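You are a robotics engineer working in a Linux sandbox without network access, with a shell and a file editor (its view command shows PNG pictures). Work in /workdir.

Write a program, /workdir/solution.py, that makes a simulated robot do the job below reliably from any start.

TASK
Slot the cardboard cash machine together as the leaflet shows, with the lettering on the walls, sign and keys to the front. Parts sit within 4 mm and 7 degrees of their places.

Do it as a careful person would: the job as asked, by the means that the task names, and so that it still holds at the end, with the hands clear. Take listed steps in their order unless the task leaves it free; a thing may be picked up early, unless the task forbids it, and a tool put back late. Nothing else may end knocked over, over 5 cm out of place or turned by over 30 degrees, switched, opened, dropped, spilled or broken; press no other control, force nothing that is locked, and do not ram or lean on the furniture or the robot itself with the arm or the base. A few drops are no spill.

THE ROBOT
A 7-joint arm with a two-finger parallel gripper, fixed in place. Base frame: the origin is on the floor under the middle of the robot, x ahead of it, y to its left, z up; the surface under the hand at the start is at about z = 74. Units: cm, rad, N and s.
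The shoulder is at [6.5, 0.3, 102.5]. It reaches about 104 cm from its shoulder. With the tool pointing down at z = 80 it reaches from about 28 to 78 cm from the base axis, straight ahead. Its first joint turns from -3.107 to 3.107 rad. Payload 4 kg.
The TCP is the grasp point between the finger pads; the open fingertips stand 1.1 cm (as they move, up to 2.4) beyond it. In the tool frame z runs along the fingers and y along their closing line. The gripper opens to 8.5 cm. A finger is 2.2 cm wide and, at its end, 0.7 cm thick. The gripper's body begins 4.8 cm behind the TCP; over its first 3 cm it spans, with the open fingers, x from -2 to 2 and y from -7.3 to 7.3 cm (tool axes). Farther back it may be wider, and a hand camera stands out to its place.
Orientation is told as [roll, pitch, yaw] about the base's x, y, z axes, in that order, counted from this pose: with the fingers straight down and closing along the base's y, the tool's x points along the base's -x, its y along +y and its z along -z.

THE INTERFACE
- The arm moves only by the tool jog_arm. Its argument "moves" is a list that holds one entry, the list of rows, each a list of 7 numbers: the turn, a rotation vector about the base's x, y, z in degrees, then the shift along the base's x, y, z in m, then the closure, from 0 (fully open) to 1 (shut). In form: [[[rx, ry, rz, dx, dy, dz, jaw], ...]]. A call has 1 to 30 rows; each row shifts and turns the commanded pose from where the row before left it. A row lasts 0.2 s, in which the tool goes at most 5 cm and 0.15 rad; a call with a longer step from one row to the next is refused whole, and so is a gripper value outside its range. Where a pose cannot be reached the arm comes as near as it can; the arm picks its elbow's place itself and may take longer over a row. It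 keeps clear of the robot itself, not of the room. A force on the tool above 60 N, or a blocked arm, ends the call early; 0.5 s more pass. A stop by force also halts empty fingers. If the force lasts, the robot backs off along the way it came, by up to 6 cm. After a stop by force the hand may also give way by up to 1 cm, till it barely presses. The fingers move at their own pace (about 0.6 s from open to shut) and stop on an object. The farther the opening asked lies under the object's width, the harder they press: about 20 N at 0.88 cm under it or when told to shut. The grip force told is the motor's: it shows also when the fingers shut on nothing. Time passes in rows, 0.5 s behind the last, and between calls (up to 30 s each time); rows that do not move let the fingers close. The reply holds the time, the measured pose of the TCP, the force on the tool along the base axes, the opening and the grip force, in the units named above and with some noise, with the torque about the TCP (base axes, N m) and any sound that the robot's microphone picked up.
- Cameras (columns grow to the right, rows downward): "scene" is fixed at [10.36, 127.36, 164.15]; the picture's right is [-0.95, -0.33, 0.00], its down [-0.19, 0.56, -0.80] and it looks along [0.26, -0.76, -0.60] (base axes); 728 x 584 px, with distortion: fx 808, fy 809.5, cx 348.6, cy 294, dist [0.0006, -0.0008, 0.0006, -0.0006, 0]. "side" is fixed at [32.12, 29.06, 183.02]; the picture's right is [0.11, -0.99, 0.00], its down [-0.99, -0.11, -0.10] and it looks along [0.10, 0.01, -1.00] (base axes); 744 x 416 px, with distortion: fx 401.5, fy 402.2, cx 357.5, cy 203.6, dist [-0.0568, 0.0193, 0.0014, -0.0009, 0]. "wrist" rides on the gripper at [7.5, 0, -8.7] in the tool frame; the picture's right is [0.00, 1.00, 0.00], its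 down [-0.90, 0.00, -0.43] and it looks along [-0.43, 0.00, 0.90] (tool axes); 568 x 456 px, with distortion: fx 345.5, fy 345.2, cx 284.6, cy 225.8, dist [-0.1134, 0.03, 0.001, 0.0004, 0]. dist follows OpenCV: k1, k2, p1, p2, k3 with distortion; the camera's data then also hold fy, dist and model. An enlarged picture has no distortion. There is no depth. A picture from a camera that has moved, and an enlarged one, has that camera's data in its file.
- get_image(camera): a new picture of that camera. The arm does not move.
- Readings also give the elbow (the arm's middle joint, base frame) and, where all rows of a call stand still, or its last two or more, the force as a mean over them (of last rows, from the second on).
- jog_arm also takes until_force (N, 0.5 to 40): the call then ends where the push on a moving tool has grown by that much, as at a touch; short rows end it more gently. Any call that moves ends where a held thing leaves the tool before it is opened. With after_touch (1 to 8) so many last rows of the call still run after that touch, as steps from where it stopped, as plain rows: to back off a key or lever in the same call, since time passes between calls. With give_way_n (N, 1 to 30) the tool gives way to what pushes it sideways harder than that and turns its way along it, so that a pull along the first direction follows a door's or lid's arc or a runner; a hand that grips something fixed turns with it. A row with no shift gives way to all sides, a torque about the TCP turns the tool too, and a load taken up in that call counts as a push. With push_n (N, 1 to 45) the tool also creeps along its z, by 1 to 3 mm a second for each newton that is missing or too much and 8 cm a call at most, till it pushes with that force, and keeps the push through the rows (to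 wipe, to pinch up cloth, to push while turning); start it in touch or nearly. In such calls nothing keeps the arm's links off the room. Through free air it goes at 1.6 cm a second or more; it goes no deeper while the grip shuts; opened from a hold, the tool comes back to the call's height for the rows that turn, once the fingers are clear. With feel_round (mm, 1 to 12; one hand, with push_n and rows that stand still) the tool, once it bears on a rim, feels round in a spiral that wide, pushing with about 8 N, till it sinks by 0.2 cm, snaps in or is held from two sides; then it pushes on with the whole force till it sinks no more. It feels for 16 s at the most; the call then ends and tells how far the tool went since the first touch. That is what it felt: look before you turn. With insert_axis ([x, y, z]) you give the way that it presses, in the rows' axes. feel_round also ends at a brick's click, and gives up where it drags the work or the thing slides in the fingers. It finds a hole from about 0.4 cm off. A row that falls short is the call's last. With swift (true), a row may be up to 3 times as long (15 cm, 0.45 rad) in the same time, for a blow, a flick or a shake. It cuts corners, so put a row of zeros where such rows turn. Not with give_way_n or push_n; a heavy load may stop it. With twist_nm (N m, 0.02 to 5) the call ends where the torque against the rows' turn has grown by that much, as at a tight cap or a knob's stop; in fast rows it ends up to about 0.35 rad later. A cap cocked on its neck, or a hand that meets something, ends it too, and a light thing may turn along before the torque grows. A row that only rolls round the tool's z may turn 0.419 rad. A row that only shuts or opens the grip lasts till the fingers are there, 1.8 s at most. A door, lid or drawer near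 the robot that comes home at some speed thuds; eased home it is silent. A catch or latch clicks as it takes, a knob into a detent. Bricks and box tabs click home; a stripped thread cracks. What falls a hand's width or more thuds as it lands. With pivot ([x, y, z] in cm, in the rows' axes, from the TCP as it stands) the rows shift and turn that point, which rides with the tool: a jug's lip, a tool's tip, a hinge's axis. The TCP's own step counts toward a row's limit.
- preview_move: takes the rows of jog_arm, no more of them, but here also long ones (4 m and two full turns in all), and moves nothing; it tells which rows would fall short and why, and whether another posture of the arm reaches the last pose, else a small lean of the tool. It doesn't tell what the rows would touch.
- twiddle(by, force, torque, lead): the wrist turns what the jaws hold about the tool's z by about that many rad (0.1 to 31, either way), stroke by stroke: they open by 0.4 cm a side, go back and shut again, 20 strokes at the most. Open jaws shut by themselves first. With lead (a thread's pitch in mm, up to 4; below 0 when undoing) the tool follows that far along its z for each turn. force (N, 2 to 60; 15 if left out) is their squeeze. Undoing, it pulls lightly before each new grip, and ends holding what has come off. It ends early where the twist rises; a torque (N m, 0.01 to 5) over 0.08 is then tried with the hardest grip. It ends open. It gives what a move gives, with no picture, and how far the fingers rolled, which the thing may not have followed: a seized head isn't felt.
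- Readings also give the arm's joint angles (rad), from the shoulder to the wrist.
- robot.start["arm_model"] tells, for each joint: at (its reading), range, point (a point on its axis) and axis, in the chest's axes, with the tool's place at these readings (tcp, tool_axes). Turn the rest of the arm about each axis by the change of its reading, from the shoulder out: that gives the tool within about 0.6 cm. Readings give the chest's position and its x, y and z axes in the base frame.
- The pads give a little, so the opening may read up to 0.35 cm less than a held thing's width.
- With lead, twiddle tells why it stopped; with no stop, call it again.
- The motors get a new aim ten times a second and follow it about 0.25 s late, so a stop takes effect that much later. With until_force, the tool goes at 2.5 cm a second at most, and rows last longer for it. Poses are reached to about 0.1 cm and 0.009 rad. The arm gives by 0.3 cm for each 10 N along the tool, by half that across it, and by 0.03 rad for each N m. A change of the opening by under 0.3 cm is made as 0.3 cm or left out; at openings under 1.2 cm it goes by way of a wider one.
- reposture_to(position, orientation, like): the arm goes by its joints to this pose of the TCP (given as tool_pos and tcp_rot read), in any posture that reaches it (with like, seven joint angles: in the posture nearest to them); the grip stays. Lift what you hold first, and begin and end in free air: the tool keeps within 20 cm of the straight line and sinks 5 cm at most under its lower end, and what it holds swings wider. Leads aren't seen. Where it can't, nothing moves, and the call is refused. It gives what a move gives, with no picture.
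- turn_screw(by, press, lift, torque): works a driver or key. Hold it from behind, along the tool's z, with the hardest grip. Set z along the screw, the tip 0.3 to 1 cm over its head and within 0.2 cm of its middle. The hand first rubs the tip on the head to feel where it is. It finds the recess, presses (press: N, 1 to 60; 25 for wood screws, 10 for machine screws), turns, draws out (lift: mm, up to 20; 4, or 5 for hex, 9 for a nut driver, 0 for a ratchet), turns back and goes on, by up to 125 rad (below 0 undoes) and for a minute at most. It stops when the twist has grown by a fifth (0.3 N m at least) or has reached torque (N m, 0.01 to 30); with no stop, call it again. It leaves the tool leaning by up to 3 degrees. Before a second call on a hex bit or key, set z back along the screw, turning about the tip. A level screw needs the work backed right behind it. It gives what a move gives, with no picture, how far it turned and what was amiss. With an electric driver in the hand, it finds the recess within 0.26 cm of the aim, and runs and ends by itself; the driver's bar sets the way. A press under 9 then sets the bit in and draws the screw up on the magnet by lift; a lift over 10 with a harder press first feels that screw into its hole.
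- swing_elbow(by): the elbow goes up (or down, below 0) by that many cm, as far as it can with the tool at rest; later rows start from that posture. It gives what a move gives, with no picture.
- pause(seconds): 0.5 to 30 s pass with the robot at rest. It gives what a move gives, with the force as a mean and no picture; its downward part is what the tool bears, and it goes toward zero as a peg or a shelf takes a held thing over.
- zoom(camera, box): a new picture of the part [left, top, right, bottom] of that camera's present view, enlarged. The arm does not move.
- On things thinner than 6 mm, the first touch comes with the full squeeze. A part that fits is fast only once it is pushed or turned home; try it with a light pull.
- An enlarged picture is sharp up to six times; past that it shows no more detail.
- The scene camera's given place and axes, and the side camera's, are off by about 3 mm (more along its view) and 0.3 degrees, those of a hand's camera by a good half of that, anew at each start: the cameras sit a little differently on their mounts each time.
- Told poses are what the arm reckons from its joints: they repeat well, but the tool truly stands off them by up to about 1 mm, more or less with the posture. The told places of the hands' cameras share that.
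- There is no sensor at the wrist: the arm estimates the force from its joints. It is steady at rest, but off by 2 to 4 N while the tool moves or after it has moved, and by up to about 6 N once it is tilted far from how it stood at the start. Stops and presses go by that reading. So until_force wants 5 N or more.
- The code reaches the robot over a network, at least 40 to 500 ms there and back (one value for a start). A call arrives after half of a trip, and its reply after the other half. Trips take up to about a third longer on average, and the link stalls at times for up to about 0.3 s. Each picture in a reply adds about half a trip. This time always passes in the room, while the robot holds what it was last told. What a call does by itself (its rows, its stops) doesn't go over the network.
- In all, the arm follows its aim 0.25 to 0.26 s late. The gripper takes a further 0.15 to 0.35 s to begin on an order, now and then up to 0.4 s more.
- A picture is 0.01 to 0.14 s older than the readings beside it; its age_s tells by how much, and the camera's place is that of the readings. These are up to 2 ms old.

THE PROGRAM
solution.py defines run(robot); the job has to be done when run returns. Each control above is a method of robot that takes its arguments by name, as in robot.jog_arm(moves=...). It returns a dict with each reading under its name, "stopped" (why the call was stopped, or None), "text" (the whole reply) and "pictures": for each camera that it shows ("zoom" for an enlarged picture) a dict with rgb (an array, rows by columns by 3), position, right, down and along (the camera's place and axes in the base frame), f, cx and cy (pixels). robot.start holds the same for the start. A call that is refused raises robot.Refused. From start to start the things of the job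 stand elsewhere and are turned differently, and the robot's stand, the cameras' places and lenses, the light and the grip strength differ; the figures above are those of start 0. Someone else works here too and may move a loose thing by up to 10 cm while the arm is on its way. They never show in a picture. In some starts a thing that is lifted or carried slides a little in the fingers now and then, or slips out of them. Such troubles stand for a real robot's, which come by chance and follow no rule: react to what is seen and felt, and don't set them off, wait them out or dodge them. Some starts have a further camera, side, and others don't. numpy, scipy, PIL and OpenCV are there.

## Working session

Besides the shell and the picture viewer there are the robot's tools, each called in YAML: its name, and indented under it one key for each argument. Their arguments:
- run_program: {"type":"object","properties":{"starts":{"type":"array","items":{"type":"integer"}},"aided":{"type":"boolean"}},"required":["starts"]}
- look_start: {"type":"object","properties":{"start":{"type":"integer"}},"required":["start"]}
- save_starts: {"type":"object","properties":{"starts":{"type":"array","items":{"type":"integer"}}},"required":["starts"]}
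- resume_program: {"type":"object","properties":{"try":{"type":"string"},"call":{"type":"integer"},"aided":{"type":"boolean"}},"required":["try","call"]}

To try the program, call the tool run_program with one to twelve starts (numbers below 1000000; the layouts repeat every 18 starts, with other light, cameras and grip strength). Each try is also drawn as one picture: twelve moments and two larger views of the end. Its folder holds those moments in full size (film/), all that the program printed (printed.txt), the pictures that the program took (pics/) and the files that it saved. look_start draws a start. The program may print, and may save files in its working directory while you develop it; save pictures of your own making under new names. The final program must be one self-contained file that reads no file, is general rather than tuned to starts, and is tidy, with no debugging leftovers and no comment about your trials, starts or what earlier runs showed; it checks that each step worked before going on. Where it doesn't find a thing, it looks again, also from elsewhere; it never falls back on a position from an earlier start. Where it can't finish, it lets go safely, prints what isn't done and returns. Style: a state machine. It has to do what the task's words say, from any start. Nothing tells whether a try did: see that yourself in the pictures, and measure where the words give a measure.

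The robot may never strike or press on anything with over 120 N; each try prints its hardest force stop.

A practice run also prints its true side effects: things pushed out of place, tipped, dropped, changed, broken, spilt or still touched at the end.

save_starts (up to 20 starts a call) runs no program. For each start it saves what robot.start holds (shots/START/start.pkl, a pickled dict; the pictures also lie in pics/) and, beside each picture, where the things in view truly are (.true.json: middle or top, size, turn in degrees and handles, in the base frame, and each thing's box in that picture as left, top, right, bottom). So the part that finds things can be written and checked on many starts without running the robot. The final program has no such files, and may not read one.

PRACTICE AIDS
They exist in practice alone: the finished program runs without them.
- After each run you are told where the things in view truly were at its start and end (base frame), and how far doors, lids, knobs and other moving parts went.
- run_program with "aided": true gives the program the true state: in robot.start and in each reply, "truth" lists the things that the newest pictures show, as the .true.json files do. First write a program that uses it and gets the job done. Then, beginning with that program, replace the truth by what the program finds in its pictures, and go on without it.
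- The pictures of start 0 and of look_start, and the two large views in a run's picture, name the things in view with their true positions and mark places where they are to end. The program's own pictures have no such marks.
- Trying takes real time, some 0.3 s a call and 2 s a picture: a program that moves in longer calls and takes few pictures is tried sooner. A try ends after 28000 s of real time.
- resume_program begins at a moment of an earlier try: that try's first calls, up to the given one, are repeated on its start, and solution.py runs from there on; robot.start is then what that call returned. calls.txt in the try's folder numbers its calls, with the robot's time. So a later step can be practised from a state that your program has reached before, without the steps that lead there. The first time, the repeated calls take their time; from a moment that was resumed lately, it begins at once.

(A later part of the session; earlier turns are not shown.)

```bash
cd /workdir && cat src/b_parts.py
```

```text
# ----------------------------------------------------------------------------
# The kit. Its frame: origin in the middle of the base's top, x to the back,
# y to the left. Each part has these axes when it sits in its place.
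# ----------------------------------------------------------------------------

MAT, TABLE = -1.8, -2.6
BOARD = 0.3


def notch(u, edge, end, width=0.68):
    """A slot with a flared mouth, for an outline that runs along `edge` toward lower u."""
    w, flare = width / 2, edge + 0.5 * np.sign(end - edge)
    return [(u + w + 0.2, edge), (u + w, flare), (u + w, end),
            (u - w, end), (u - w, flare), (u - w - 0.2, edge)]


def tab(u, edge, end, width):
    """A tab with cut corners, for an outline that runs along `edge` toward lower u."""
    w, cut = width / 2, end - 0.4 * np.sign(end - edge)
    return [(u + w, edge), (u + w, cut), (u + w - 0.2, end),
            (u - w + 0.2, end), (u - w, cut), (u - w, edge)]


def cross_wall(height, slots, holes=()):
    h = height / 2
    outline = [(10.2, -h), *notch(8.5, -h, slots - h), *notch(-8.5, -h, slots - h),
               (-10.2, -h), (-10.2, h), (10.2, h)]
    return Shape(Prism('x', -BOARD, BOARD, outline, holes))


BASE_SLOTS = [rect(x, y, 3.06, 0.65) for x in (-4.2, 4.2) for y in (-8.5, 8.5)] \
    + [rect(-2.25, y, 5.06, 0.65) for y in (6.8, -0.45)]
POCKETS = {'red': (4.5, -4.03, 1.82, 2.75), 'yellow': (-2.82, -3.15, 6.3, 2.31),
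           'blue': (-2.82, -6.35, 6.3, 1.92)}
PEG = (4.8, 3.0)
BASE = Shape(Prism('z', -0.6, 0, rounded(0, 0, 17.65, 22.43, 0.5),
                   BASE_SLOTS + [rect(*p) for p in POCKETS.values()]),
             Prism('z', 0, 3.6, circle(*PEG, 0.6, 16)))
BASE.edges = BASE.edges[BASE.edges[:, 0, 2] > -0.01]

BATTERY = Shape(Prism('z', -2.4, 2.1, rounded(0, 0, 1.7, 2.6, 0.15), colour='red'),
                *(Prism('z', 2.1, 2.4, circle(0, y, 0.7, 12), colour='any') for y in (-0.63, 0.63)),
                spacing=0.15)
MOTOR = Shape(box((-3.1, 0.6), (-1.1, 1.1), (-0.95, 0.95), 'yellow'),
              Prism('x', 0.6, 3.1, circle(0, 0, 1.9), colour='metal'), spacing=0.15)
ROLL = Shape(Prism('z', -1.5, 1.5, circle(0, 0, 2.4), [circle(0, 0, 0.8, 16)], 'white'), spacing=0.15)
SLEEVE = Shape(Prism('z', -2.7, 2.7, rect(0, 0, 6.2, 1.8), [rect(0, 0, 5.2, 0.5)]), spacing=0.2)
MONEY = Shape(box((-4, 4), (-2.6, 2.6), (-0.6, 0.6), 'money'), spacing=0.2)
KEYS = Shape(Prism('z', -0.6, 0.6, rounded(0, 0, 4.4, 5.6, 0.3)), spacing=0.2)
BEARER = Shape(Prism('y', -BOARD, BOARD, [
    (3.6, 2.6), *notch(2.2, 2.6, 0.65, 0.66), *notch(-2.2, 2.6, 0.65, 0.66), (-3.6, 2.6),
    (-3.6, -1.4), *tab(0, -1.4, -2.55, 5.0)[::-1], (3.6, -1.4)]), spacing=0.15)
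ROLLER = Shape(Prism('y', -4.4, 4.4, circle(0, 0, 0.6, 16)), Prism('y', -3.15, 3.15, circle(0, 0, 1.66)),
               *(Prism('y', y - 0.42, y + 0.42, circle(0, 0, 1.8), colour='red')
                 for y in 1.22 * np.arange(-2, 3)), spacing=0.2)
SIDE = Shape(Prism('y', -BOARD, BOARD, np.add((0, -6.92), [
    (7.8, 14), *notch(6.6, 14, 11), *tab(4.8, 14, 15, 1.6), *notch(3, 14, 11), (1.8, 14), (1.8, 6),
    *tab(-2.5, 6, 7, 2.4), *notch(-6.6, 6, 3), (-7.8, 6), (-7.8, 0),
    *tab(-4.2, 0, -1.15, 3)[::-1], *tab(4.2, 0, -1.15, 3)[::-1], (7.8, 0)])), spacing=0.2)
FRONT = cross_wall(6, 3, [rect(3.2, 0.48, 5.8, 0.75)])
BACK = cross_wall(14, 11)
SCREEN = cross_wall(8, 5)
KNOB = (0.2, 5.8)
DECK_HOLES = [rect(0.65, y, 2.52, 0.74) for y in (-8.5, 8.5)] + [rect(0.35, -6.35, 5.2, 0.5)]
DECK = Shape(Prism('z', -0.3, 0.3, rect(0, 0, 9.3, 20.4), DECK_HOLES + [rect(0.15, 0.5, 4.52, 5.72)]),
             Prism('z', 0.3, 1.8, circle(*KNOB, 1.8)))
CARD = Shape(Prism('y', -0.15, 0.15, [(-2.5, 4.1), (2.5, 4.1), *tab(0, 0, -4.1, 5)[1:-1]], colour='purple'),
             spacing=0.15)
ROOF = Shape(Prism('z', -0.3, 0.3, rect(0, 0, 5.8, 20.4),
                   [rect(0, y, 1.72, 0.74) for y in (-8.5, 8.5)] + [rect(0, 0, 0.65, 4.05)]))
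SIGN = Shape(Prism('x', -BOARD, BOARD, [(4.5, -1.12), *tab(0, -1.12, -2.27, 4), (-4.5, -1.12),
                                        (-4.5, 2.28), (4.5, 2.28)], colour='orange'), spacing=0.2)


def rails(x, y, axis, length, gap=0.36):
    """The two low rails between which a panel stands."""
    spans = [((-length / 2, length / 2), s * np.array([gap, gap + 0.8])) for s in (-1, 1)]
    return [box(x + np.array(u), y + np.array(v), (MAT, MAT + 0.9))
            for u, v in (s if axis == 'x' else s[::-1] for s in spans)]


FIXTURES = Shape(
    box((-8.8, 8.8), (-11.2, 11.2), (MAT, -0.6)),
    *(box((s * 8.85, s * 9.7), (-6.6, 6.6), (MAT, -0.9)) for s in (-1, 1)),
    *(box((-5.2, 5.2), (s * 11.25, s * 12.1), (MAT, -0.9)) for s in (-1, 1)),
    *(r for x in (0, 5, 10) for r in rails(x, -29, 'y', 16.4)),
    *(r for y in (25.3, 29.5) for r in rails(-15, y, 'x', 5.8)),
    *(r for y in (34, 38.5) for r in rails(-12, y, 'x', 12.5)),
    *rails(-6.1, 19, 'y', 7.2), *rails(-15.4, -32.4, 'x', 4, 0.2),
    *(box((x - 0.85, x + 0.85), (y - 0.3, y + 0.3), (MAT, 0)) for x in (-18, -13) for y in (13.7, 21.3)),
    spacing=0.6)
CUTTING_MAT = Shape(box((-21.3, 12.1), (-40.9, 40.7), (TABLE, MAT)), spacing=0.6)
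ROOM = Shape(box((-40, 60), (-90, 90), (TABLE - 5, TABLE)),
             Prism('y', -22, 24, [(17, TABLE), (30, 30), (45, TABLE)]), spacing=3)


def faces(axes, size, middle=(0, 0, 0)):
    """Pinches across a block. A pinch is the prism between the pads, with its pose on the part."""
    return [(Prism('xyz'[k], -size[k] / 2, size[k] / 2, rect(0, 0, *np.delete(size, k) - 0.2)), pose(middle))
            for k in map('xyz'.index, axes)]


def diameters(diameter, height, middle=(0, 0, 0)):
    """Pinches across an upright cylinder."""
    prism = Prism('y', -diameter / 2, diameter / 2, rect(0, 0, 0.3, height - 0.2))
    return [(prism, pose(middle, turn(Z, a))) for a in range(0, 180, 15)]


class Part:
    """A part of the kit.

    place: where its middle belongs. entry: how far above that it begins to engage.
    rack: where the kit has it standing, if it has a rack. pinches: how it can be held, by
    default by its faces. twins: turns that leave it the same. shy: how far to the front
    of its place it comes down, to pass a wall.
    """

    def __init__(self, name, shape, place, entry, rack=None, pinches=None, twins=(np.eye(3),), shy=0.0):
        self.name, self.shape, self.place, self.entry, self.shy = name, shape, pose(place), entry, shy
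        self.rack = None if rack is None else pose(rack)
        self.pinches = pinches or [(shape.prisms[0], np.eye(4))]
        self.twins = [pose(R=R) for R in twins]


HALF_TURNS = [turn(Z, 0), turn(Z, 180)]
ALL_TURNS = [turn(Z, a) @ turn(X, b) for a in range(0, 360, 45) for b in (0, 180)]

# In the order of the leaflet.
PARTS = [
    Part('battery', BATTERY, (*POCKETS['red'][:2], 1.6), 0.8, None, faces('xy', (1.7, 2.6, 4.4), (0, 0, -0.2)),
         HALF_TURNS),
    Part('motor', MOTOR, (*POCKETS['yellow'][:2], 0.15), 0.8, None, faces('yz', (3.5, 2.2, 1.9), (-1.25, 0, 0))),
    Part('receipt roll', ROLL, (*PEG, 1.5), 4.0, None, diameters(2.4, 3), ALL_TURNS),
    Part('card sleeve', SLEEVE, (*POCKETS['blue'][:2], 1.9), 0.8, None, faces('xy', (6.2, 1.8, 5.4)), HALF_TURNS),
    Part('right bearer', BEARER, (-2.25, -0.45, 1.4), 1.15, (-15, 25.3, MAT + 2.55)),
    Part('left bearer', BEARER, (-2.25, 6.8, 1.4), 1.15, (-15, 29.5, MAT + 2.55)),
    *(Part(f'{name} roller', ROLLER, (x, 3.175, 2.35), 1.95, (rack, 17.5, -0.3), faces('x', (1.8, 5.8, 0.5)))
      for name, x, rack in (('back', -0.05, -18), ('front', -4.45, -13))),
    Part('money', MONEY, (-2.1, 3.175, 3.85), 0.75, None, faces('xy', (8, 5.2, 1.2)), HALF_TURNS),
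    Part('right side wall', SIDE, (0, -8.5, 6.92), 1.15, (-12, 34, MAT + 8.07)),
    Part('left side wall', SIDE, (0, 8.5, 6.92), 1.15, (-12, 38.5, MAT + 8.07)),
    Part('front wall', FRONT, (-6.6, 0, 3), 6, (0, -29, MAT + 3)),
    Part('back wall', BACK, (6.6, 0, 7), 14, (10, -29, MAT + 7)),
    Part('screen', SCREEN, (3, 0, 10), 8, (5, -29, MAT + 4)),
    Part('deck', DECK, (-3.15, 0, 6.3), 1.0, (5.8, 28.5, -0.3), diameters(1.8, 1.4, (*KNOB, 1)), shy=1.2),
    Part('card', CARD, (-2.82, -6.35, 3.9), 6.8, (-15.4, -32.4, MAT + 4.1)),
    Part('key block', KEYS, (-3, 0.5, 6.9), 0.3, None, faces('xy', (4.4, 5.6, 1.2))),
    Part('roof', ROOF, (4.8, 0, 14.3), 1.0, (-6.7, -29, -0.3), faces('x', (5.8, 20.4, 0.6))),
    Part('sign', SIGN, (4.8, 0, 15.72), 1.15, (-6.1, 19, MAT + 2.27)),
]


# ----------------------------------------------------------------------------
# The hand, in the tool's frame
# ----------------------------------------------------------------------------

OPEN = 8.5


def tip(width):
    """How far the fingertips stand beyond the TCP at this opening."""
    return np.sqrt(5.75 ** 2 - (3.7 - (OPEN - width) / 2) ** 2) - 3.3


def pad_prisms(width):
    t = tip(width)
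    outline = [(-1.1, t - 3.75), (1.1, t - 3.75), *rounded(0, t - 1, 2.2, 2, 0.37)[8:]]
    return [Prism('y', *sorted((s * width / 2, s * (width / 2 + 0.64))), outline) for s in (-1, 1)]


def finger_prisms(width):
    h, t = width / 2, tip(width)
    link = np.array([(h + 0.1, t - 3.8), (h + 1.4, t - 3.8), (h + 1.4, t - 4.7), (2, -8), (0.6, -8),
                     (h + 0.1, t - 4.8)])
    outer = np.array([(h + 0.7, t - 3.7), (h + 2.9, t - 4.3), (h + 3.2, t - 4.9), (6.8, t - 9),
                      (6.5, t - 10.3), (3, -9), (h + 0.7, t - 5.2)])
    rib = np.array(rect(h + 1.0, t - 2.4, 0.8, 3.6))
    return pad_prisms(width) + [Prism('x', -x, x, outline * (s, 1)) for s in (-1, 1)
                                for x, outline in ((0.8, rib), (1.7, link), (1.2, outer))]


PALM = [Prism('x', -2, 2, [(-2.2, -4.8), (2.2, -4.8), (4.2, -8), (4.2, -10.2), (-4.2, -10.2), (-4.2, -8)]),
        Prism('z', -33, -10.1, circle(0, 0, 8, 12)), box((-5.4, -3), (-1.7, 1.7), (-12, -8.2)),
        box((3, 7.7), (-4.6, 4.6), (-16.5, -14))]
LENS = box((3.5, 9.8), (-1.7, 1.7), (-12.2, -8.2))


@lru_cache(None)
def hand(width, lens=True):
    return Shape(*finger_prisms(width), *PALM, *[LENS] * lens)


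PADS = Shape(*pad_prisms(OPEN), spacing=0.15)
```

```bash
cd /workdir && cat src/c_vision.py
```

```text
# ----------------------------------------------------------------------------
# Pictures, and fitting shapes to their edges
# ----------------------------------------------------------------------------

class View:
    """A picture with its camera. `mount` corrects the camera's told pose."""

    def __init__(self, picture, mount=None, hand=()):
        axes = np.array([picture[k] for k in ('right', 'down', 'along')], float).T
        self.told = pose(picture['position'], Rotation.from_matrix(axes).as_matrix())
        self.T = self.told if mount is None else self.told @ mount
        self.f = np.array([picture['f'], picture.get('fy', picture['f'])])
        self.centre = np.array([picture['cx'], picture['cy']])
        self.dist = picture.get('dist')
        self.rgb = cv2.GaussianBlur(np.asarray(picture['rgb'], np.float32), (0, 0), 0.7)
        self.size = np.array(self.rgb.shape[1::-1])
        self.hand = list(hand)

    @property
    def eye(self):
        return self.T[:3, 3]

    def project(self, points, T=None):
        p = apply(inv(self.T if T is None else T), points)
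        xy = p[..., :2] / np.maximum(p[..., 2:], 1e-3)
        if self.dist is not None:
            k1, k2, p1, p2 = self.dist[:4]
            x, y = xy[..., 0], xy[..., 1]
            r2 = np.minimum(x * x + y * y, 2.0)
            xy = xy * (1 + k1 * r2 + k2 * r2 * r2)[..., None] + np.stack(
                [2 * p1 * x * y + p2 * (r2 + 2 * x * x), p1 * (r2 + 2 * y * y) + 2 * p2 * x * y], -1)
        return xy * self.f + self.centre

    def onto(self, pixels, height):
        """The points at this height that the pixels show."""
        xy = (np.reshape(pixels, (-1, 2)) - self.centre) / self.f
        if self.dist is not None:
            xy = cv2.undistortPoints(xy[:, None], np.eye(3), np.array(self.dist, float))[:, 0]
        rays = np.c_[xy, np.ones(len(xy))] @ self.T[:3, :3].T
        return self.eye + rays * ((height - self.eye[2]) / rays[:, 2:])

    def shows(self, pixels, margin=3):
        return ((pixels > margin) & (pixels < self.size - 1 - margin)).all(-1)

    def sample(self, pixels, image=None):
        at = np.asarray(pixels, np.float32)
        return cv2.remap(self.rgb if image is None else image, at[..., 0], at[..., 1],
                         cv2.INTER_LINEAR, borderMode=cv2.BORDER_REPLICATE)

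    def sees(self, points, bodies):
        """Which points are in the picture and hidden neither by a body nor by the hand."""
        seen = self.shows(self.project(points))
        for shape, T in [*bodies, *self.hand]:
            if seen.any():
                seen[seen] = ~shape.blocks(T, points[seen], self.eye)
        return seen


class Edges:
    """The picture's contrast across each visible edge point of a shape."""

    def __init__(self, view, shape, T, basis, bodies, most):
        self.view = view
        p, along, n1, n2 = shape.edges.transpose(1, 0, 2)
        to_eye = unit(apply(inv(T), view.eye) - p)
        f1, f2 = (n1 * to_eye).sum(1), (n2 * to_eye).sum(1)
        outline = f1 * f2 < 0
        crease = (np.minimum(f1, f2) > 0.12) & ((n1 * n2).sum(1) < 0.75)
        i = np.flatnonzero((outline | crease) & (np.abs((along * to_eye).sum(1)) < 0.97))
        i = thinned(i[view.shows(view.project(apply(T, p[i])))], 3 * most)
        i = thinned(i[view.sees(apply(T, p[i]), [(shape, T), *bodies])], most)
        self.points = p[i]
        if not len(i):
            return
        self.pixels = view.project(apply(T, self.points))
        tangent = view.project(apply(T, self.points + 0.1 * along[i])) - self.pixels
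        self.normals = unit(tangent[:, ::-1] * [1, -1])
        outward = view.project(apply(T, self.points + 0.05 * (n1 + n2)[i])) - self.pixels
        self.normals *= np.where((outward * self.normals).sum(1) < 0, -1, 1)[:, None]
        self.slopes = np.stack([self.offsets(T @ step(b * 0.05), self.pixels) / 0.05
                                for b in basis.T], 1)
        magnification = view.f[0] / norm(apply(T, self.points) - view.eye, axis=1)
        self.noise = np.hypot(0.5, 0.01 * magnification)
        self.blur = max(1.0, self.noise.mean())
        self.reach = int(np.clip(3 * np.percentile(norm(self.slopes, axis=1), 90), 6 * self.blur, 90))
        line = self.pixels[:, None] + np.arange(-self.reach - 1, self.reach + 2)[:, None] \
            * self.normals[:, None]
        profile = np.mean([view.sample(line + s * tangent[:, None]) for s in (-1, -0.5, 0, 0.5, 1)], 0)
        change = norm(profile[:, 2:] - profile[:, :-2], axis=2)
        self.contrast = change / (profile[:, 1:-1].mean(2) + 60) * view.shows(line[:, 1:-1], 1)
        self.response = self.contrast / (self.contrast + 0.12)

    def offsets(self, T, pixels):
        return ((self.view.project(apply(T, self.points)) - pixels) * self.normals).sum(1)

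    def score(self, trials, blur):
        """The summed response for each trial error of the pose."""
        r = self.response
        if blur > 1:
            r = cv2.GaussianBlur(maximum_filter1d(r, int(blur) | 1, axis=1), (0, 1), blur / 2)
        at = np.clip(np.rint(self.slopes @ trials.T) + self.reach, 0, 2 * self.reach).astype(int)
        return np.take_along_axis(r, at, 1).sum(0)

    def peaks(self, expected, width):
        """The offset and the strength of the best edge near each expected offset."""
        c = self.contrast
        left, mid, right = c[:, :-2], c[:, 1:-1], c[:, 2:]
        at = np.arange(1, 2 * self.reach) - self.reach \
            + 0.5 * (left - right) / np.minimum(left - 2 * mid + right, -1e-6)
        strength = self.response[:, 1:-1] * ((mid >= left) & (mid > right) & (mid > 0.035))
        worth = strength * np.exp(-0.5 * ((at - expected[:, None]) / width) ** 2)
        rows, best = np.arange(len(c)), worth.argmax(1)
        return at[rows, best], worth[rows, best]


class Fit:
    """A shape's pose, refined from a guess so that its edges meet those in the views.

    basis: the guess's likely errors, in the shape's frame (see spread).
    support: the share of the visible edge points that found an edge.
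    doubt: what is left of the basis after the fit.
    """

    def __init__(self, shape, guess, basis, views, bodies=(), most=260):
        self.T, self.support, self.count, self.doubt = guess, 0.0, 0, basis
        self.matches = []
        total = np.zeros(basis.shape[1])
        for scale in (1.0, 0.25, 0.0):
            sets = [Edges(v, shape, self.T, basis * max(scale, 0.05), bodies, most) for v in views]
            sets = [s for s in sets if len(s.points)]
            if not sets:
                return
            u = self.search(sets, total, scale) if scale else np.zeros_like(total)
            u = self.settle(sets, u, total, max(scale, 0.05), basis)
            total += u * max(scale, 0.05)
            self.T = self.T @ step(basis @ u * max(scale, 0.05))

    @staticmethod
    def search(sets, total, scale):
        """Sample poses, ever closer round the best ones."""
        rng = np.random.default_rng(0)
        count = sum(len(s.points) for s in sets)
        size = np.median(np.concatenate([norm(s.slopes, axis=1) for s in sets]))
        best = np.zeros((1, len(total)))
        for width in (1.2, 0.5, 0.22, 0.1, 0.05):
            trials = best[rng.integers(len(best), size=700)] + width * rng.normal(size=(700, len(total)))
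            trials = np.vstack([best, trials])
            score = sum(s.score(trials, 0.4 * width * size) for s in sets) / count
            score -= 0.004 * ((total + scale * trials) ** 2).sum(1)
            best = trials[np.argsort(-score)[:24 if width > 0.2 else 6]]
        return best[0]

    def settle(self, sets, u, total, scale, basis):
        """Weighted least squares on the nearest edges. Each view may see the shape a little fat."""
        n = len(u)
        own = np.repeat(np.eye(len(sets)), [len(s.points) for s in sets], 0)
        noise = np.concatenate([s.noise for s in sets])
        slopes = np.hstack([np.vstack([s.slopes for s in sets]), own * noise[:, None]])
        trust = 1 / noise ** 2 / (own @ np.maximum(1, own.sum(0) / 50))
        prior = np.r_[np.full(n, scale), np.ones(len(sets))]
        u = np.r_[u, np.zeros(len(sets))]
        for width in (2.5, 1.8, 1.3, 1.3, 1.3):
            expected = np.split(slopes @ u, np.cumsum(own.sum(0)).astype(int)[:-1])
            found = [s.peaks(e, width * s.blur) for s, e in zip(sets, expected)]
            at, worth = (np.concatenate(v) for v in zip(*found))
            weighted = slopes.T * worth * trust
            hessian = weighted @ slopes + np.diag(prior ** 2)
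            u = np.linalg.solve(hessian, weighted @ at - np.r_[scale * total, np.zeros(len(sets))])
        self.count, self.support = len(at), np.mean(worth > 0.15)
        self.doubt = basis * scale @ np.linalg.cholesky(np.linalg.inv(hessian)[:n, :n])
        self.matches = [(s.view, s.points, s.pixels + s.normals * a[:, None], s.normals, w)
                        for s, (a, w) in zip(sets, found)]
        return u[:n]


def calibrate(sightings, T, pads):
    """The base's pose and the correction of the hand camera's mount.

    sightings: (view, fit) of the base from several sides; pads: (view, fit, tool pose).
    """
    def error(view, fit, body, mount, shift, degrees):
        d = unstep(inv(fit.T) @ view.T @ inv(view.told @ mount) @ body)
        noise = np.hstack([fit.doubt, spread(shift, degrees, pivot=apply(inv(fit.T), view.eye))])
        return np.linalg.solve(np.linalg.cholesky(noise @ noise.T), d)

    def misfit(d):
        body, mount = T @ step(d[:6]), step(d[6:])
        return np.concatenate([*(error(v, f, body, mount, 0.05, 0.06) for v, f in sightings),
                               *(error(v, f, tool, mount, 0.015, 0.1) for v, f, tool in pads),
                               unstep(body)[3:5] / 0.0005, d[6:9] / 0.3, d[9:] / 0.005])

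    d = least_squares(misfit, np.zeros(12), loss='soft_l1', f_scale=2, x_scale=[1, 1, 1, .03, .03, .03] * 2).x
    return T @ step(d[:6]), step(d[6:])
```

```bash
cd /workdir && cat src/d_arm.py src/e_plan.py
```

```text
# ----------------------------------------------------------------------------
# The arm
# ----------------------------------------------------------------------------

DOWN = np.diag([-1.0, 1.0, -1.0])
UPPER_ARM, FOREARM, WRIST = 42.08, 31.43, 30.95


class Setback(Exception):
    """A step did not work as planned."""


class Chain:
    """The arm's kinematics, from the model that the robot tells."""

    def __init__(self, start):
        model = start['arm_model']
        chest = pose(start['chest position'], np.array(start['chest axes']).T)
        self.at, self.range = np.array(model['at']), np.array(model['range'])
        self.points = apply(chest, model['point'])
        self.axes = unit(np.array(model['axis']) @ chest[:3, :3].T)
        self.tool = chest @ pose(model['tcp'], Rotation.from_matrix(np.array(model['tool_axes']).T).as_matrix())
        self.shoulder = np.r_[self.points[0, :2], self.points[1, 2]]

    def stretch(self, tools):
        """For tool poses and a raised elbow: the wrist's distance from the shoulder, its bend and its roll."""
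        y, z = tools[..., :3, 1], tools[..., :3, 2]
        out = tools[..., :3, 3] - WRIST * z - self.shoulder
        distance = norm(out, axis=-1, keepdims=True)
        up = unit(Z - unit(out) * unit(out)[..., 2:])
        along = (FOREARM ** 2 - UPPER_ARM ** 2 + distance ** 2) / (2 * distance)
        forearm = unit(along * unit(out) - np.sqrt((FOREARM ** 2 - along ** 2).clip(0)) * up)
        hinge = np.cross(up, out)
        hinge = unit(hinge - (forearm + z) * (hinge * z).sum(-1, keepdims=True)
                     / (1 + (forearm * z).sum(-1, keepdims=True)))
        roll = np.arctan2((np.cross(hinge, y) * z).sum(-1), -(hinge * y).sum(-1))
        swivel = np.cross(forearm, z)
        roll_alone = np.arctan2((np.cross(swivel, y) * z).sum(-1), -(swivel * y).sum(-1))
        bend = np.arccos((forearm * z).sum(-1).clip(-1, 1))
        return distance[..., 0], bend, np.where(bend > 0.5, roll_alone, roll)

    def within_reach(self, T, nearest, farthest):
        """The pose, shifted level toward the shoulder or away from it as far as the reach demands."""
        out = T[:3, 3] - WRIST * T[:3, 2] - self.shoulder
        level = np.sqrt(max(np.clip(norm(out), nearest, farthest) ** 2 - out[2] ** 2, 0))
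        return shifted(T, np.r_[unit(out[:2]) * level - out[:2], 0])

    def forward(self, joints):
        """The tool's pose, and a point on each joint's axis with its direction."""
        T, points, axes = np.eye(4), [], []
        for p, a, R in zip(self.points, self.axes,
                           Rotation.from_rotvec(self.axes * (joints - self.at)[:, None]).as_matrix()):
            points.append(apply(T, p))
            axes.append(T[:3, :3] @ a)
            T = T @ pose(p - R @ p, R)
        return T @ self.tool, np.array(points), np.array(axes)

    def solve(self, goal, joints):
        """Joint angles near the given ones that reach the goal, or None."""
        for _ in range(80):
            T, points, axes = self.forward(joints)
            error = np.r_[(goal - T)[:3, 3] / 30, Rotation.from_matrix(goal[:3, :3] @ T[:3, :3].T).as_rotvec()]
            if norm(error) < 0.001:
                return joints
            J = np.vstack([np.cross(axes, T[:3, 3] - points).T / 30, axes.T])
            change = J.T @ np.linalg.solve(J @ J.T + 1e-4 * np.eye(6), error)
            joints = np.clip(joints + change * min(1, 0.3 / np.abs(change).max()), *self.range.T)
        return None

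    def upright(self, goal):
        """A posture for the goal with the elbow up and the joints clear of their stops."""
        heading = np.arctan2(*(goal[:2, 3] - self.shoulder[:2])[::-1])
        found = [self.solve(goal, np.array([heading + e / 2, 0.6, e, 1.2, -e / 2, 1.2, last]))
                 for e in (0, 0.5, -0.5) for last in (-2, 0, 2)]
        return min((q for q in found if q is not None), default=None, key=lambda q: abs(q[2]) + 0.2 * abs(q[4])
                   - 4 * min(0.3, np.minimum(q - self.range[:, 0], self.range[:, 1] - q).min()))


class Arm:
    """Moves the tool through poses, and keeps the latest readings."""

    def __init__(self, robot):
        self.robot, self.chain, self.jaw = robot, Chain(robot.start), 0.0
        self.note(robot.start)

    def note(self, reply):
        self.tool = pose(reply['tool_pos'], Rotation.from_euler('xyz', reply['tcp_rot']).as_matrix() @ DOWN)
        self.joints = np.array(reply['joint angles'])
        self.width, self.force = reply['gripper_width'], np.array(reply['contact_force'])

    def rows(self, poses, stride, radians):
        rows, last = [], self.tool
        for T in poses:
            shift = (T - last)[:3, 3]
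            rotation = Rotation.from_matrix(T[:3, :3] @ last[:3, :3].T).as_rotvec()
            n = max(1, int(np.ceil(max(norm(shift) / stride, norm(rotation) / radians))))
            rows += [np.r_[np.degrees(rotation) / n, shift / 100 / n, self.jaw].tolist()] * n
            last = T
        return rows

    def reaches(self, way, then=()):
        """Whether the arm can follow the way, and then go through further poses."""
        rows = self.rows([*thinned(np.array(way), 30 - len(then)), *then], 100, 3.2)
        return 'fall short' not in self.robot.preview_move(moves=[rows])['text']

    def move(self, *poses, stride=4.6, **options):
        """Go through the poses. Tells whether nothing stopped the arm."""
        rows = self.rows(poses, stride, 0.145)
        for i in range(0, len(rows), 30):
            reply = self.robot.jog_arm(moves=[rows[i:i + 30]], **options)
            self.note(reply)
            if reply['stopped'] or 'out of reach' in reply['text']:
                return False
        return True

    def set_jaw(self, width):
        """The opening for the moves to come; at 0 the fingers shut on what is between them."""
        self.jaw = float(np.clip(1 - width / 8.55, 0, 1)) if width < OPEN else 0.0

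    def grip(self, width):
        self.set_jaw(width)
        self.move(self.tool)

    def reposture(self, goal):
        joints = self.chain.upright(goal)
        if joints is None:
            raise Setback('no posture reaches the goal')
        angles = Rotation.from_matrix(goal[:3, :3] @ DOWN).as_euler('xyz')
        self.note(self.robot.reposture_to(position=goal[:3, 3].tolist(), orientation=angles.tolist(),
                                          like=joints.tolist()))


class Eyes:
    """Takes pictures, and keeps what is known of the cameras' true poses."""

    def __init__(self, robot, arm):
        self.robot, self.arm = robot, arm
        self.lenses = {name: View(robot.start['pictures'][name]) for name in ('wrist', 'scene')}
        self.mounts = {name: np.eye(4) for name in self.lenses}
        self.on_hand = inv(arm.tool) @ self.lenses['wrist'].told

    def camera(self, name, tool):
        return (tool @ self.on_hand if name == 'wrist' else self.lenses[name].told) @ self.mounts[name]

    def pixels(self, name, points, tool):
        return self.lenses[name].project(points, self.camera(name, tool))

    def look(self, name, points=None):
        """A view of a camera: whole, or enlarged round the points."""
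        if points is None:
            picture = self.robot.get_image(camera=name)['pictures'][name]
        else:
            size = self.lenses[name].size
            pixels = self.pixels(name, points, self.arm.tool).clip(0, size)
            low, high = pixels.min(0), pixels.max(0)
            half = size * np.clip(((high - low + 8) / size).max(), 1 / 6, 0.98) / 2
            middle = np.clip((low + high) / 2, half, size - half)
            box = np.rint(np.r_[middle - half, middle + half]).astype(int).tolist()
            picture = self.robot.zoom(camera=name, box=box)['pictures']['zoom']
        view = View(picture, self.mounts[name])
        if name == 'wrist':
            self.arm.tool = view.told @ inv(self.on_hand)
        view.hand = [(hand(round(self.arm.width, 1), name != 'wrist'), self.arm.tool)]
        return view


# ----------------------------------------------------------------------------
# Ways through the air
# ----------------------------------------------------------------------------

NEAREST, FARTHEST = 25.5, 73.0


def swing_and_twist(T):
    """The tool's lean from straight down, as a rotation vector, and its turn about the vertical."""
    lean = unit(np.cross(-Z, T[:3, 2])) * np.arccos(np.clip(-T[2, 2], -1, 1))
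    R = Rotation.from_rotvec(-lean).as_matrix() @ T[:3, :3] @ DOWN
    return lean, np.arctan2(R[1, 0], R[0, 0])


class Pilot:
    """Brings the hand, with what it holds, to a pose: up, across and down."""

    def __init__(self, arm):
        self.arm, self.chain = arm, arm.chain

    def legs(self, start, goal, height, turns):
        (lean0, twist0), (lean1, twist1) = swing_and_twist(start), swing_and_twist(goal)
        twist = (twist1 - twist0 + np.pi) % (2 * np.pi) - np.pi + 2 * np.pi * turns
        a, b = (shifted(T, (0, 0, max(0, height - T[2, 3]))) for T in (start, goal))
        n = int(np.ceil(max(norm((b - a)[:3, 3]) / 4.2, np.hypot(twist, norm(lean1 - lean0)) / 0.135, 1)))
        far = np.clip(self.chain.stretch(np.array([start, goal]))[0] + (0.5, 0), 71.5, FARTHEST + 0.2)
        near = np.clip(self.chain.stretch(np.array([start, goal]))[0], 0, 29)

        def limited(T, share):
            return self.chain.within_reach(T, *(np.interp(share, (0, 1), v) for v in (near, far)))

        def vertical(A, B, share):
            count = int(np.ceil(abs(B[2, 3] - A[2, 3]) / 4.2))
            return [limited(between(A, B, (i + 1) / count), share) for i in range(count)]

        across = []
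        for s in np.arange(1, n + 1) / n:
            lean = Rotation.from_rotvec(lean0 + s * (lean1 - lean0)).as_matrix()
            across.append(limited(pose((a + s * (b - a))[:3, 3],
                                       lean @ turn(Z, np.degrees(twist0 + s * twist)) @ DOWN), s))
        return vertical(start, a, 0), across, vertical(b, goal, 1)

    def plan(self, start, goal, turns, movers, obstacles):
        """The lowest way that is clear. movers: shapes with their poses in the tool's frame."""
        def gaps(T):
            return np.array([obstacles.gap(shape, T @ at, 1.3) for shape, at in movers])

        first, last = (np.minimum(gaps(T), 0.4) - 0.12 for T in (start, goal))
        for height in max(start[2, 3], goal[2, 3]) + np.arange(0, 32, 2.0):
            up, across, down = self.legs(start, goal, height, turns)
            if all((gaps(T) > need).all() for leg, need in (([start, *up][-1:] + across, 1.2), (up, first), (down, last))
                   for T in leg):
                return [*up, *across, *down][:-1] + [goal]
        return None

    def ways(self, goal):
        """Whole turns to add to the shortest twist, the likeliest first."""
        start = self.arm.tool
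        twist = (swing_and_twist(goal)[1] - swing_and_twist(start)[1] + np.pi) % (2 * np.pi) - np.pi
        wrists = [T[:3, 3] - WRIST * T[:3, 2] - self.chain.shoulder for T in (start, goal)]
        heading = np.diff(np.unwrap([np.arctan2(w[1], w[0]) for w in wrists]))[0]
        roll = self.arm.joints[6] + self.arm.joints[4] * np.cos(self.arm.joints[5]) + twist - heading
        return sorted((0, -1, 1), key=lambda turns: abs(roll + 2 * np.pi * turns) + 0.1 * abs(turns))[:2]

    def fly(self, goal, obstacles, load=(), then=()):
        """Go to the goal in a posture from which the poses in `then` can be reached."""
        movers = [(hand(round(self.arm.width, 1)), np.eye(4)), *load]
        for turns in self.ways(goal):
            way = self.plan(self.arm.tool, goal, turns, movers, obstacles)
            if way and self.arm.reaches(way, then):
                return self.arm.move(*way)
        return self.fly_by_joints(goal, obstacles, movers, then)

    def fly_by_joints(self, goal, obstacles, movers, then):
        """Change the posture high above everything, then come down."""
        height = obstacles.high[1:, 2].max() + 10 + max(norm(s.high - s.low) for s, _ in movers[1:] or [(PADS, 0)])
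        high = [self.chain.within_reach(shifted(T, (0, 0, max(0, height - T[2, 3]))), 32, 62)
                for T in (self.arm.tool, goal)]
        way = self.plan(self.arm.tool, high[0], 0, movers, obstacles)
        if way is None or not self.arm.move(*way):
            return False
        self.arm.reposture(high[1])
        way = self.plan(self.arm.tool, goal, 0, movers, obstacles)
        if way is None or not self.arm.reaches(way, then):
            raise Setback('no clear way for the arm')
        return self.arm.move(*way)

    def vantage(self, target, distance, heading, camera):
        """A tool pose from which the hand's camera has the target above the fingers in its picture."""
        R = turn(Z, heading) @ DOWN
        T = pose(-R @ (distance * unit((-0.25, 0, 1)) + camera[:3, 3]), R)
        axis = np.cross(Z, self.chain.shoulder - target)
        leaning = np.array([pose(target, turn(axis, lean)) @ T for lean in sorted(range(-24, 49, 4), key=abs)])
        reach, bend, _ = self.chain.stretch(leaning)
        return leaning[np.argmax((reach > 30) & (reach < 71) & (bend < 1.9))]
```

```bash
cd /workdir && cat src/f_find.py src/g_job.py hooks.py x2.py dev.py build.py; ls -la --time-style=full-iso runs/011*/printed.txt; nproc; free -g
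```

```text
# ----------------------------------------------------------------------------
# Finding things
# ----------------------------------------------------------------------------

SURFACE = 74.0


def racked():
    """The kit as it is laid out on its mat, in its own frame."""
    return [(BASE, np.eye(4)), (CUTTING_MAT, np.eye(4)), *((p.shape, p.rack) for p in PARTS if p.rack is not None)]


def find_kit(view):
    """The kit's rough pose, from the blue mat with the brown base on it."""
    xs, ys = np.arange(-70.0, 130), np.arange(-130.0, 130)
    ground = np.stack([*np.meshgrid(xs, ys), np.full((len(ys), len(xs)), SURFACE + 1.5)], -1)
    pixels = view.project(ground)
    rgb = view.sample(pixels) + 8
    blue = np.log(rgb[..., 2] / rgb[..., 0])
    shown = view.shows(pixels)
    blue = (shown & (blue > np.mean(np.percentile(blue[shown], (80, 99.3))))).astype(np.float32)
    around = np.stack([*np.meshgrid(np.arange(-50.0, 51), np.arange(-50.0, 51)), np.zeros((101, 101))], -1)
    guesses = []
    for heading in range(0, 360, 3):
        p = around @ turn(Z, heading)

        def inside(shape, margin):
            return ((p > shape.low - margin) & (p < shape.high + margin))[..., :2].all(-1)

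        template = 3.0 * inside(CUTTING_MAT, 0) - 2.0 * inside(CUTTING_MAT, 8) - 4.0 * inside(BASE, 0)
        _, score, _, (i, j) = cv2.minMaxLoc(cv2.matchTemplate(blue, template.astype(np.float32), cv2.TM_CCORR))
        guesses.append((-score, xs[i + 50], ys[j + 50], heading))
    kit, fits = Group(racked()), []
    for _, x, y, heading in sorted(guesses)[:4]:
        guess = pose((x, y, SURFACE - TABLE), turn(Z, heading))
        rough = Fit(kit, guess, spread((1.5, 1.5, 0.2), (0.1, 0.1, 3)), [view], most=700)
        fits.append(Fit(kit, rough.T, spread(0.3, (0.2, 0.2, 0.4)), [view], most=700))
    return max(fits, key=lambda fit: fit.support)


# ----------------------------------------------------------------------------
# The job
# ----------------------------------------------------------------------------

class Job:
    def __init__(self, robot):
        self.arm = Arm(robot)
        self.eyes, self.pilot = Eyes(robot, self.arm), Pilot(self.arm)
        self.kit = None
        self.at = {p: p.rack for p in PARTS if p.rack is not None}

    def bodies(self, *without):
        """Everything that is known to stand on the table, with its pose."""
        return [(shape, self.kit) for shape in (ROOM, CUTTING_MAT, FIXTURES, BASE)] \
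            + [(p.shape, self.kit @ T) for p, T in self.at.items() if p not in without]

    def vantage(self, point, distance, heading):
        """A pose for looking at a point of the kit."""
        ahead = np.degrees(np.arctan2(self.kit[1, 0], self.kit[0, 0]))
        return self.pilot.vantage(apply(self.kit, point), distance, ahead + heading, self.eyes.on_hand)

    def go(self, goal):
        if not self.pilot.fly(goal, Obstacles(self.bodies())):
            raise Setback('the arm was stopped on its way')

    def survey(self):
        fit = find_kit(self.eyes.lenses['scene'])
        self.kit = pose(np.r_[fit.T[:2, 3], SURFACE - TABLE], turn(Z, np.degrees(unstep(fit.T)[5])))
        if self.arm.joints[1] < -0.3 or abs(self.arm.joints[2]) > 0.9:
            self.arm.reposture(self.vantage((-8, -15, 0), 40, 180))
        sightings, pads = [], []
        for heading in (-90, 90, 180):
            self.go(self.vantage((0, 0, 0), 27, heading))
            view = self.eyes.look('wrist', apply(self.kit, BASE.corners))
            fit = Fit(BASE, self.kit, spread(0.6, 0.7), [view], most=500)
            sightings.append((view, fit))
        for prism in PADS.prisms:
            view = self.eyes.look('wrist', apply(self.arm.tool, Shape(prism).corners))
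            view.hand = []
            basis = spread(0.3, 0.3, pivot=self.eyes.on_hand[:3, 3])
            pads.append((view, Fit(PADS, self.arm.tool, basis, [view]), self.arm.tool))
        self.kit, self.eyes.mounts['wrist'] = calibrate(sightings, self.kit, pads)
        self.views = []
        for y in (6, -15, -36):
            self.go(self.vantage((-18, y, MAT), 31, 180))
            self.views.append(self.eyes.look('wrist'))
        self.eyes.look('scene', apply(self.kit, BASE.corners))
        self.eyes.look('scene', apply(self.kit, [(-25, 10, 0), (-12, 10, 0), (-25, -15, 0), (-12, -15, 0)]))
        self.eyes.look('scene', apply(self.kit, [(-25, -44, 0), (-12, -44, 0), (-25, -15, 0), (-12, -15, 0)]))
import pickle,time
np.set_printoptions(precision=3,suppress=True,linewidth=200)
def show(T):
    d=unstep(T); return np.r_[d[:3],np.degrees(d[3:])]
def err(A,B): return np.r_[(A-B)[:3,3],np.degrees(Rotation.from_matrix(A[:3,:3]@B[:3,:3].T).as_rotvec())]
LOG=dict(calls=0,views=[],fits=[],label='',t0=time.time())
def hook(robot):
    def wrap(name):
        f=getattr(robot,name)
        def g(**k):
            t=time.time(); LOG['calls']+=1
            try: r=f(**k)
            except robot.Refused as e: print('   REFUSED',name,e); raise
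            if 'tool_pos' in r:
                print(f"   {LOG['calls']} {name[:3]}",len(k['moves'][0]) if 'moves' in k else '',*[f'{x}={k[x]}' for x in k if x not in('moves','position','orientation','like')],'t',r['t'],r['tool_pos'],r['tcp_rot'],'F',r['contact_force'],'w',r['gripper_width'],r['grip_force'],'q',np.round(r['joint angles'],1).tolist(),f'{time.time()-t:.0f}s',r['stopped'] or '',*[f'{x}:{r[x]}' for x in r if x not in KEYS0])
            elif name=='preview_move' and 'fall' in r['text']: print('   preview',len(k['moves'][0]),r['text'])
            return r
        setattr(robot,name,g)
    for n in ('jog_arm','reposture_to','preview_move','zoom','get_image','swing_elbow','pause'): wrap(n)
KEYS0={'stopped','text','t','tool_pos','tcp_rot','contact_force','torque','gripper_width','grip_force','joint angles','elbow','chest position','chest axes','pictures',"joints allow a turn about the tool's z of",'mean force'}
_look=Eyes.look
def look(self,name,points=None):
    v=_look(self,name,points); v.call=LOG['calls']
    LOG['views'].append(dict(call=v.call,name=name,T=v.T,tool=self.arm.tool,width=self.arm.width,label=LOG['label'])); return v
Eyes.look=look
SHAPES={id(v):k for k,v in list(globals().items()) if isinstance(v,Shape)}
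_fit=Fit.__init__
def fit(self,shape,guess,basis,views,*a,**k):
    _fit(self,shape,guess,basis,views,*a,**k); n=SHAPES.get(id(shape),'group'); calls=[getattr(v,'call',0) for v in views]
    if not LOG.get('quiet'):
        print('     fit',n,calls,show(inv(guess)@self.T),round(self.support,2),self.count,'sd',norm(self.doubt[:3],axis=1).round(2))
        LOG['fits'].append(dict(name=n,guess=guess,basis=basis,T=self.T,calls=calls,label=LOG['label'],support=self.support,matches=[(getattr(m[0],'call',0),m[0].project(apply(self.T,m[1])).astype(np.float32),m[4].astype(np.float32)) for m in self.matches]))
Fit.__init__=fit
def dump(**k): pickle.dump({**LOG,**k},open('log.pkl','wb'))
def run(robot):
    hook(robot); j=Job(robot); j.survey(); print('K',show(j.kit),'mount',show(j.eyes.mounts['wrist']),time.time()-LOG['t0']); dump(kit=j.kit,mounts=j.eyes.mounts)
import pickle,glob,os,time,json
for f in sorted(glob.glob('/workdir/src/[a-y]_*.py')): exec(compile(open(f).read(),f,'exec'))
np.set_printoptions(precision=3,suppress=True,linewidth=200)
from montage import montage
def load(n):
    r,n=n.split('/'); return pickle.load(open(glob.glob(f'/workdir/runs/{r}*/{n}.pkl')[0],'rb'))
def show(T): 
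    d=unstep(T); return np.r_[d[:3],np.degrees(d[3:])]
def draw(v,fits=(),shapes=()):
    im=np.ascontiguousarray(v.rgb[...,::-1]).clip(0,255).astype(np.uint8)
    for f in fits:
        for vv,p,px,n,w in f.matches:
            if vv is v:
                for q,ww in zip(v.project(apply(f.T,p)),w): cv2.circle(im,tuple(np.rint(q*16).astype(int)),14,(0,255,0) if ww>.15 else (0,0,255),-1,cv2.LINE_AA,4)
    for s,T in shapes:
        P=apply(T,s.edges[:,0]); P=P[v.sees(P,[(s,T)])]
        for q in v.project(P): cv2.circle(im,tuple(np.rint(q*16).astype(int)),12,(255,255,0),-1,cv2.LINE_AA,4)
    return im
def ortho(views,o,u,v,ur,vr,s=40):
    import ortho as O
    return O.ortho([dict(rgb=w.rgb.clip(0,255).astype(np.uint8),w=w) for w in views],o,u,v,ur,vr,s,proj=lambda p,P:p['w'].project(P))
import glob,sys
src=''.join(open(f).read() for f in sorted(glob.glob('/workdir/src/[a-y]_*.py')))
for f in sys.argv[1:]: src+='\n\n'+open(f).read()
open('/workdir/solution.py','w').write(src)
compile(src,'solution.py','exec'); print(len(src.splitlines()),'lines')
-rw-r--r-- 1 agent agent 2279 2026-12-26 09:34:47.466599791 +0000 runs/011_start0/printed.txt
-rw-r--r-- 1 agent agent 2107 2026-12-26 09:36:07.854603182 +0000 runs/011_start1/printed.txt
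-rw-r--r-- 1 agent agent 2121 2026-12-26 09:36:05.470603081 +0000 runs/011_start10/printed.txt
-rw-r--r-- 1 agent agent 2132 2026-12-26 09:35:23.886601327 +0000 runs/011_start11/printed.txt
-rw-r--r-- 1 agent agent 2263 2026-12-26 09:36:16.958603566 +0000 runs/011_start12/printed.txt
-rw-r--r-- 1 agent agent 2125 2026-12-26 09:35:24.682601361 +0000 runs/011_start13/printed.txt
-rw-r--r-- 1 agent agent 2272 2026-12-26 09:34:47.306599785 +0000 runs/011_start14/printed.txt
-rw-r--r-- 1 agent agent 2277 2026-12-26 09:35:28.354601516 +0000 runs/011_start16/printed.txt
-rw-r--r-- 1 agent agent 2260 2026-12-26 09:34:52.222599992 +0000 runs/011_start17/printed.txt
-rw-r--r-- 1 agent agent 2129 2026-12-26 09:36:01.326602907 +0000 runs/011_start3/printed.txt
-rw-r--r-- 1 agent agent 2254 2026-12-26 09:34:41.670599547 +0000 runs/011_start7/printed.txt
-rw-r--r-- 1 agent agent 2128 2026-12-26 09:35:25.510601396 +0000 runs/011_start8/printed.txt
2
               total        used        free      shared  buff/cache   available
Mem:               3           0           3           0           0           3
Swap:              0           0           0
```

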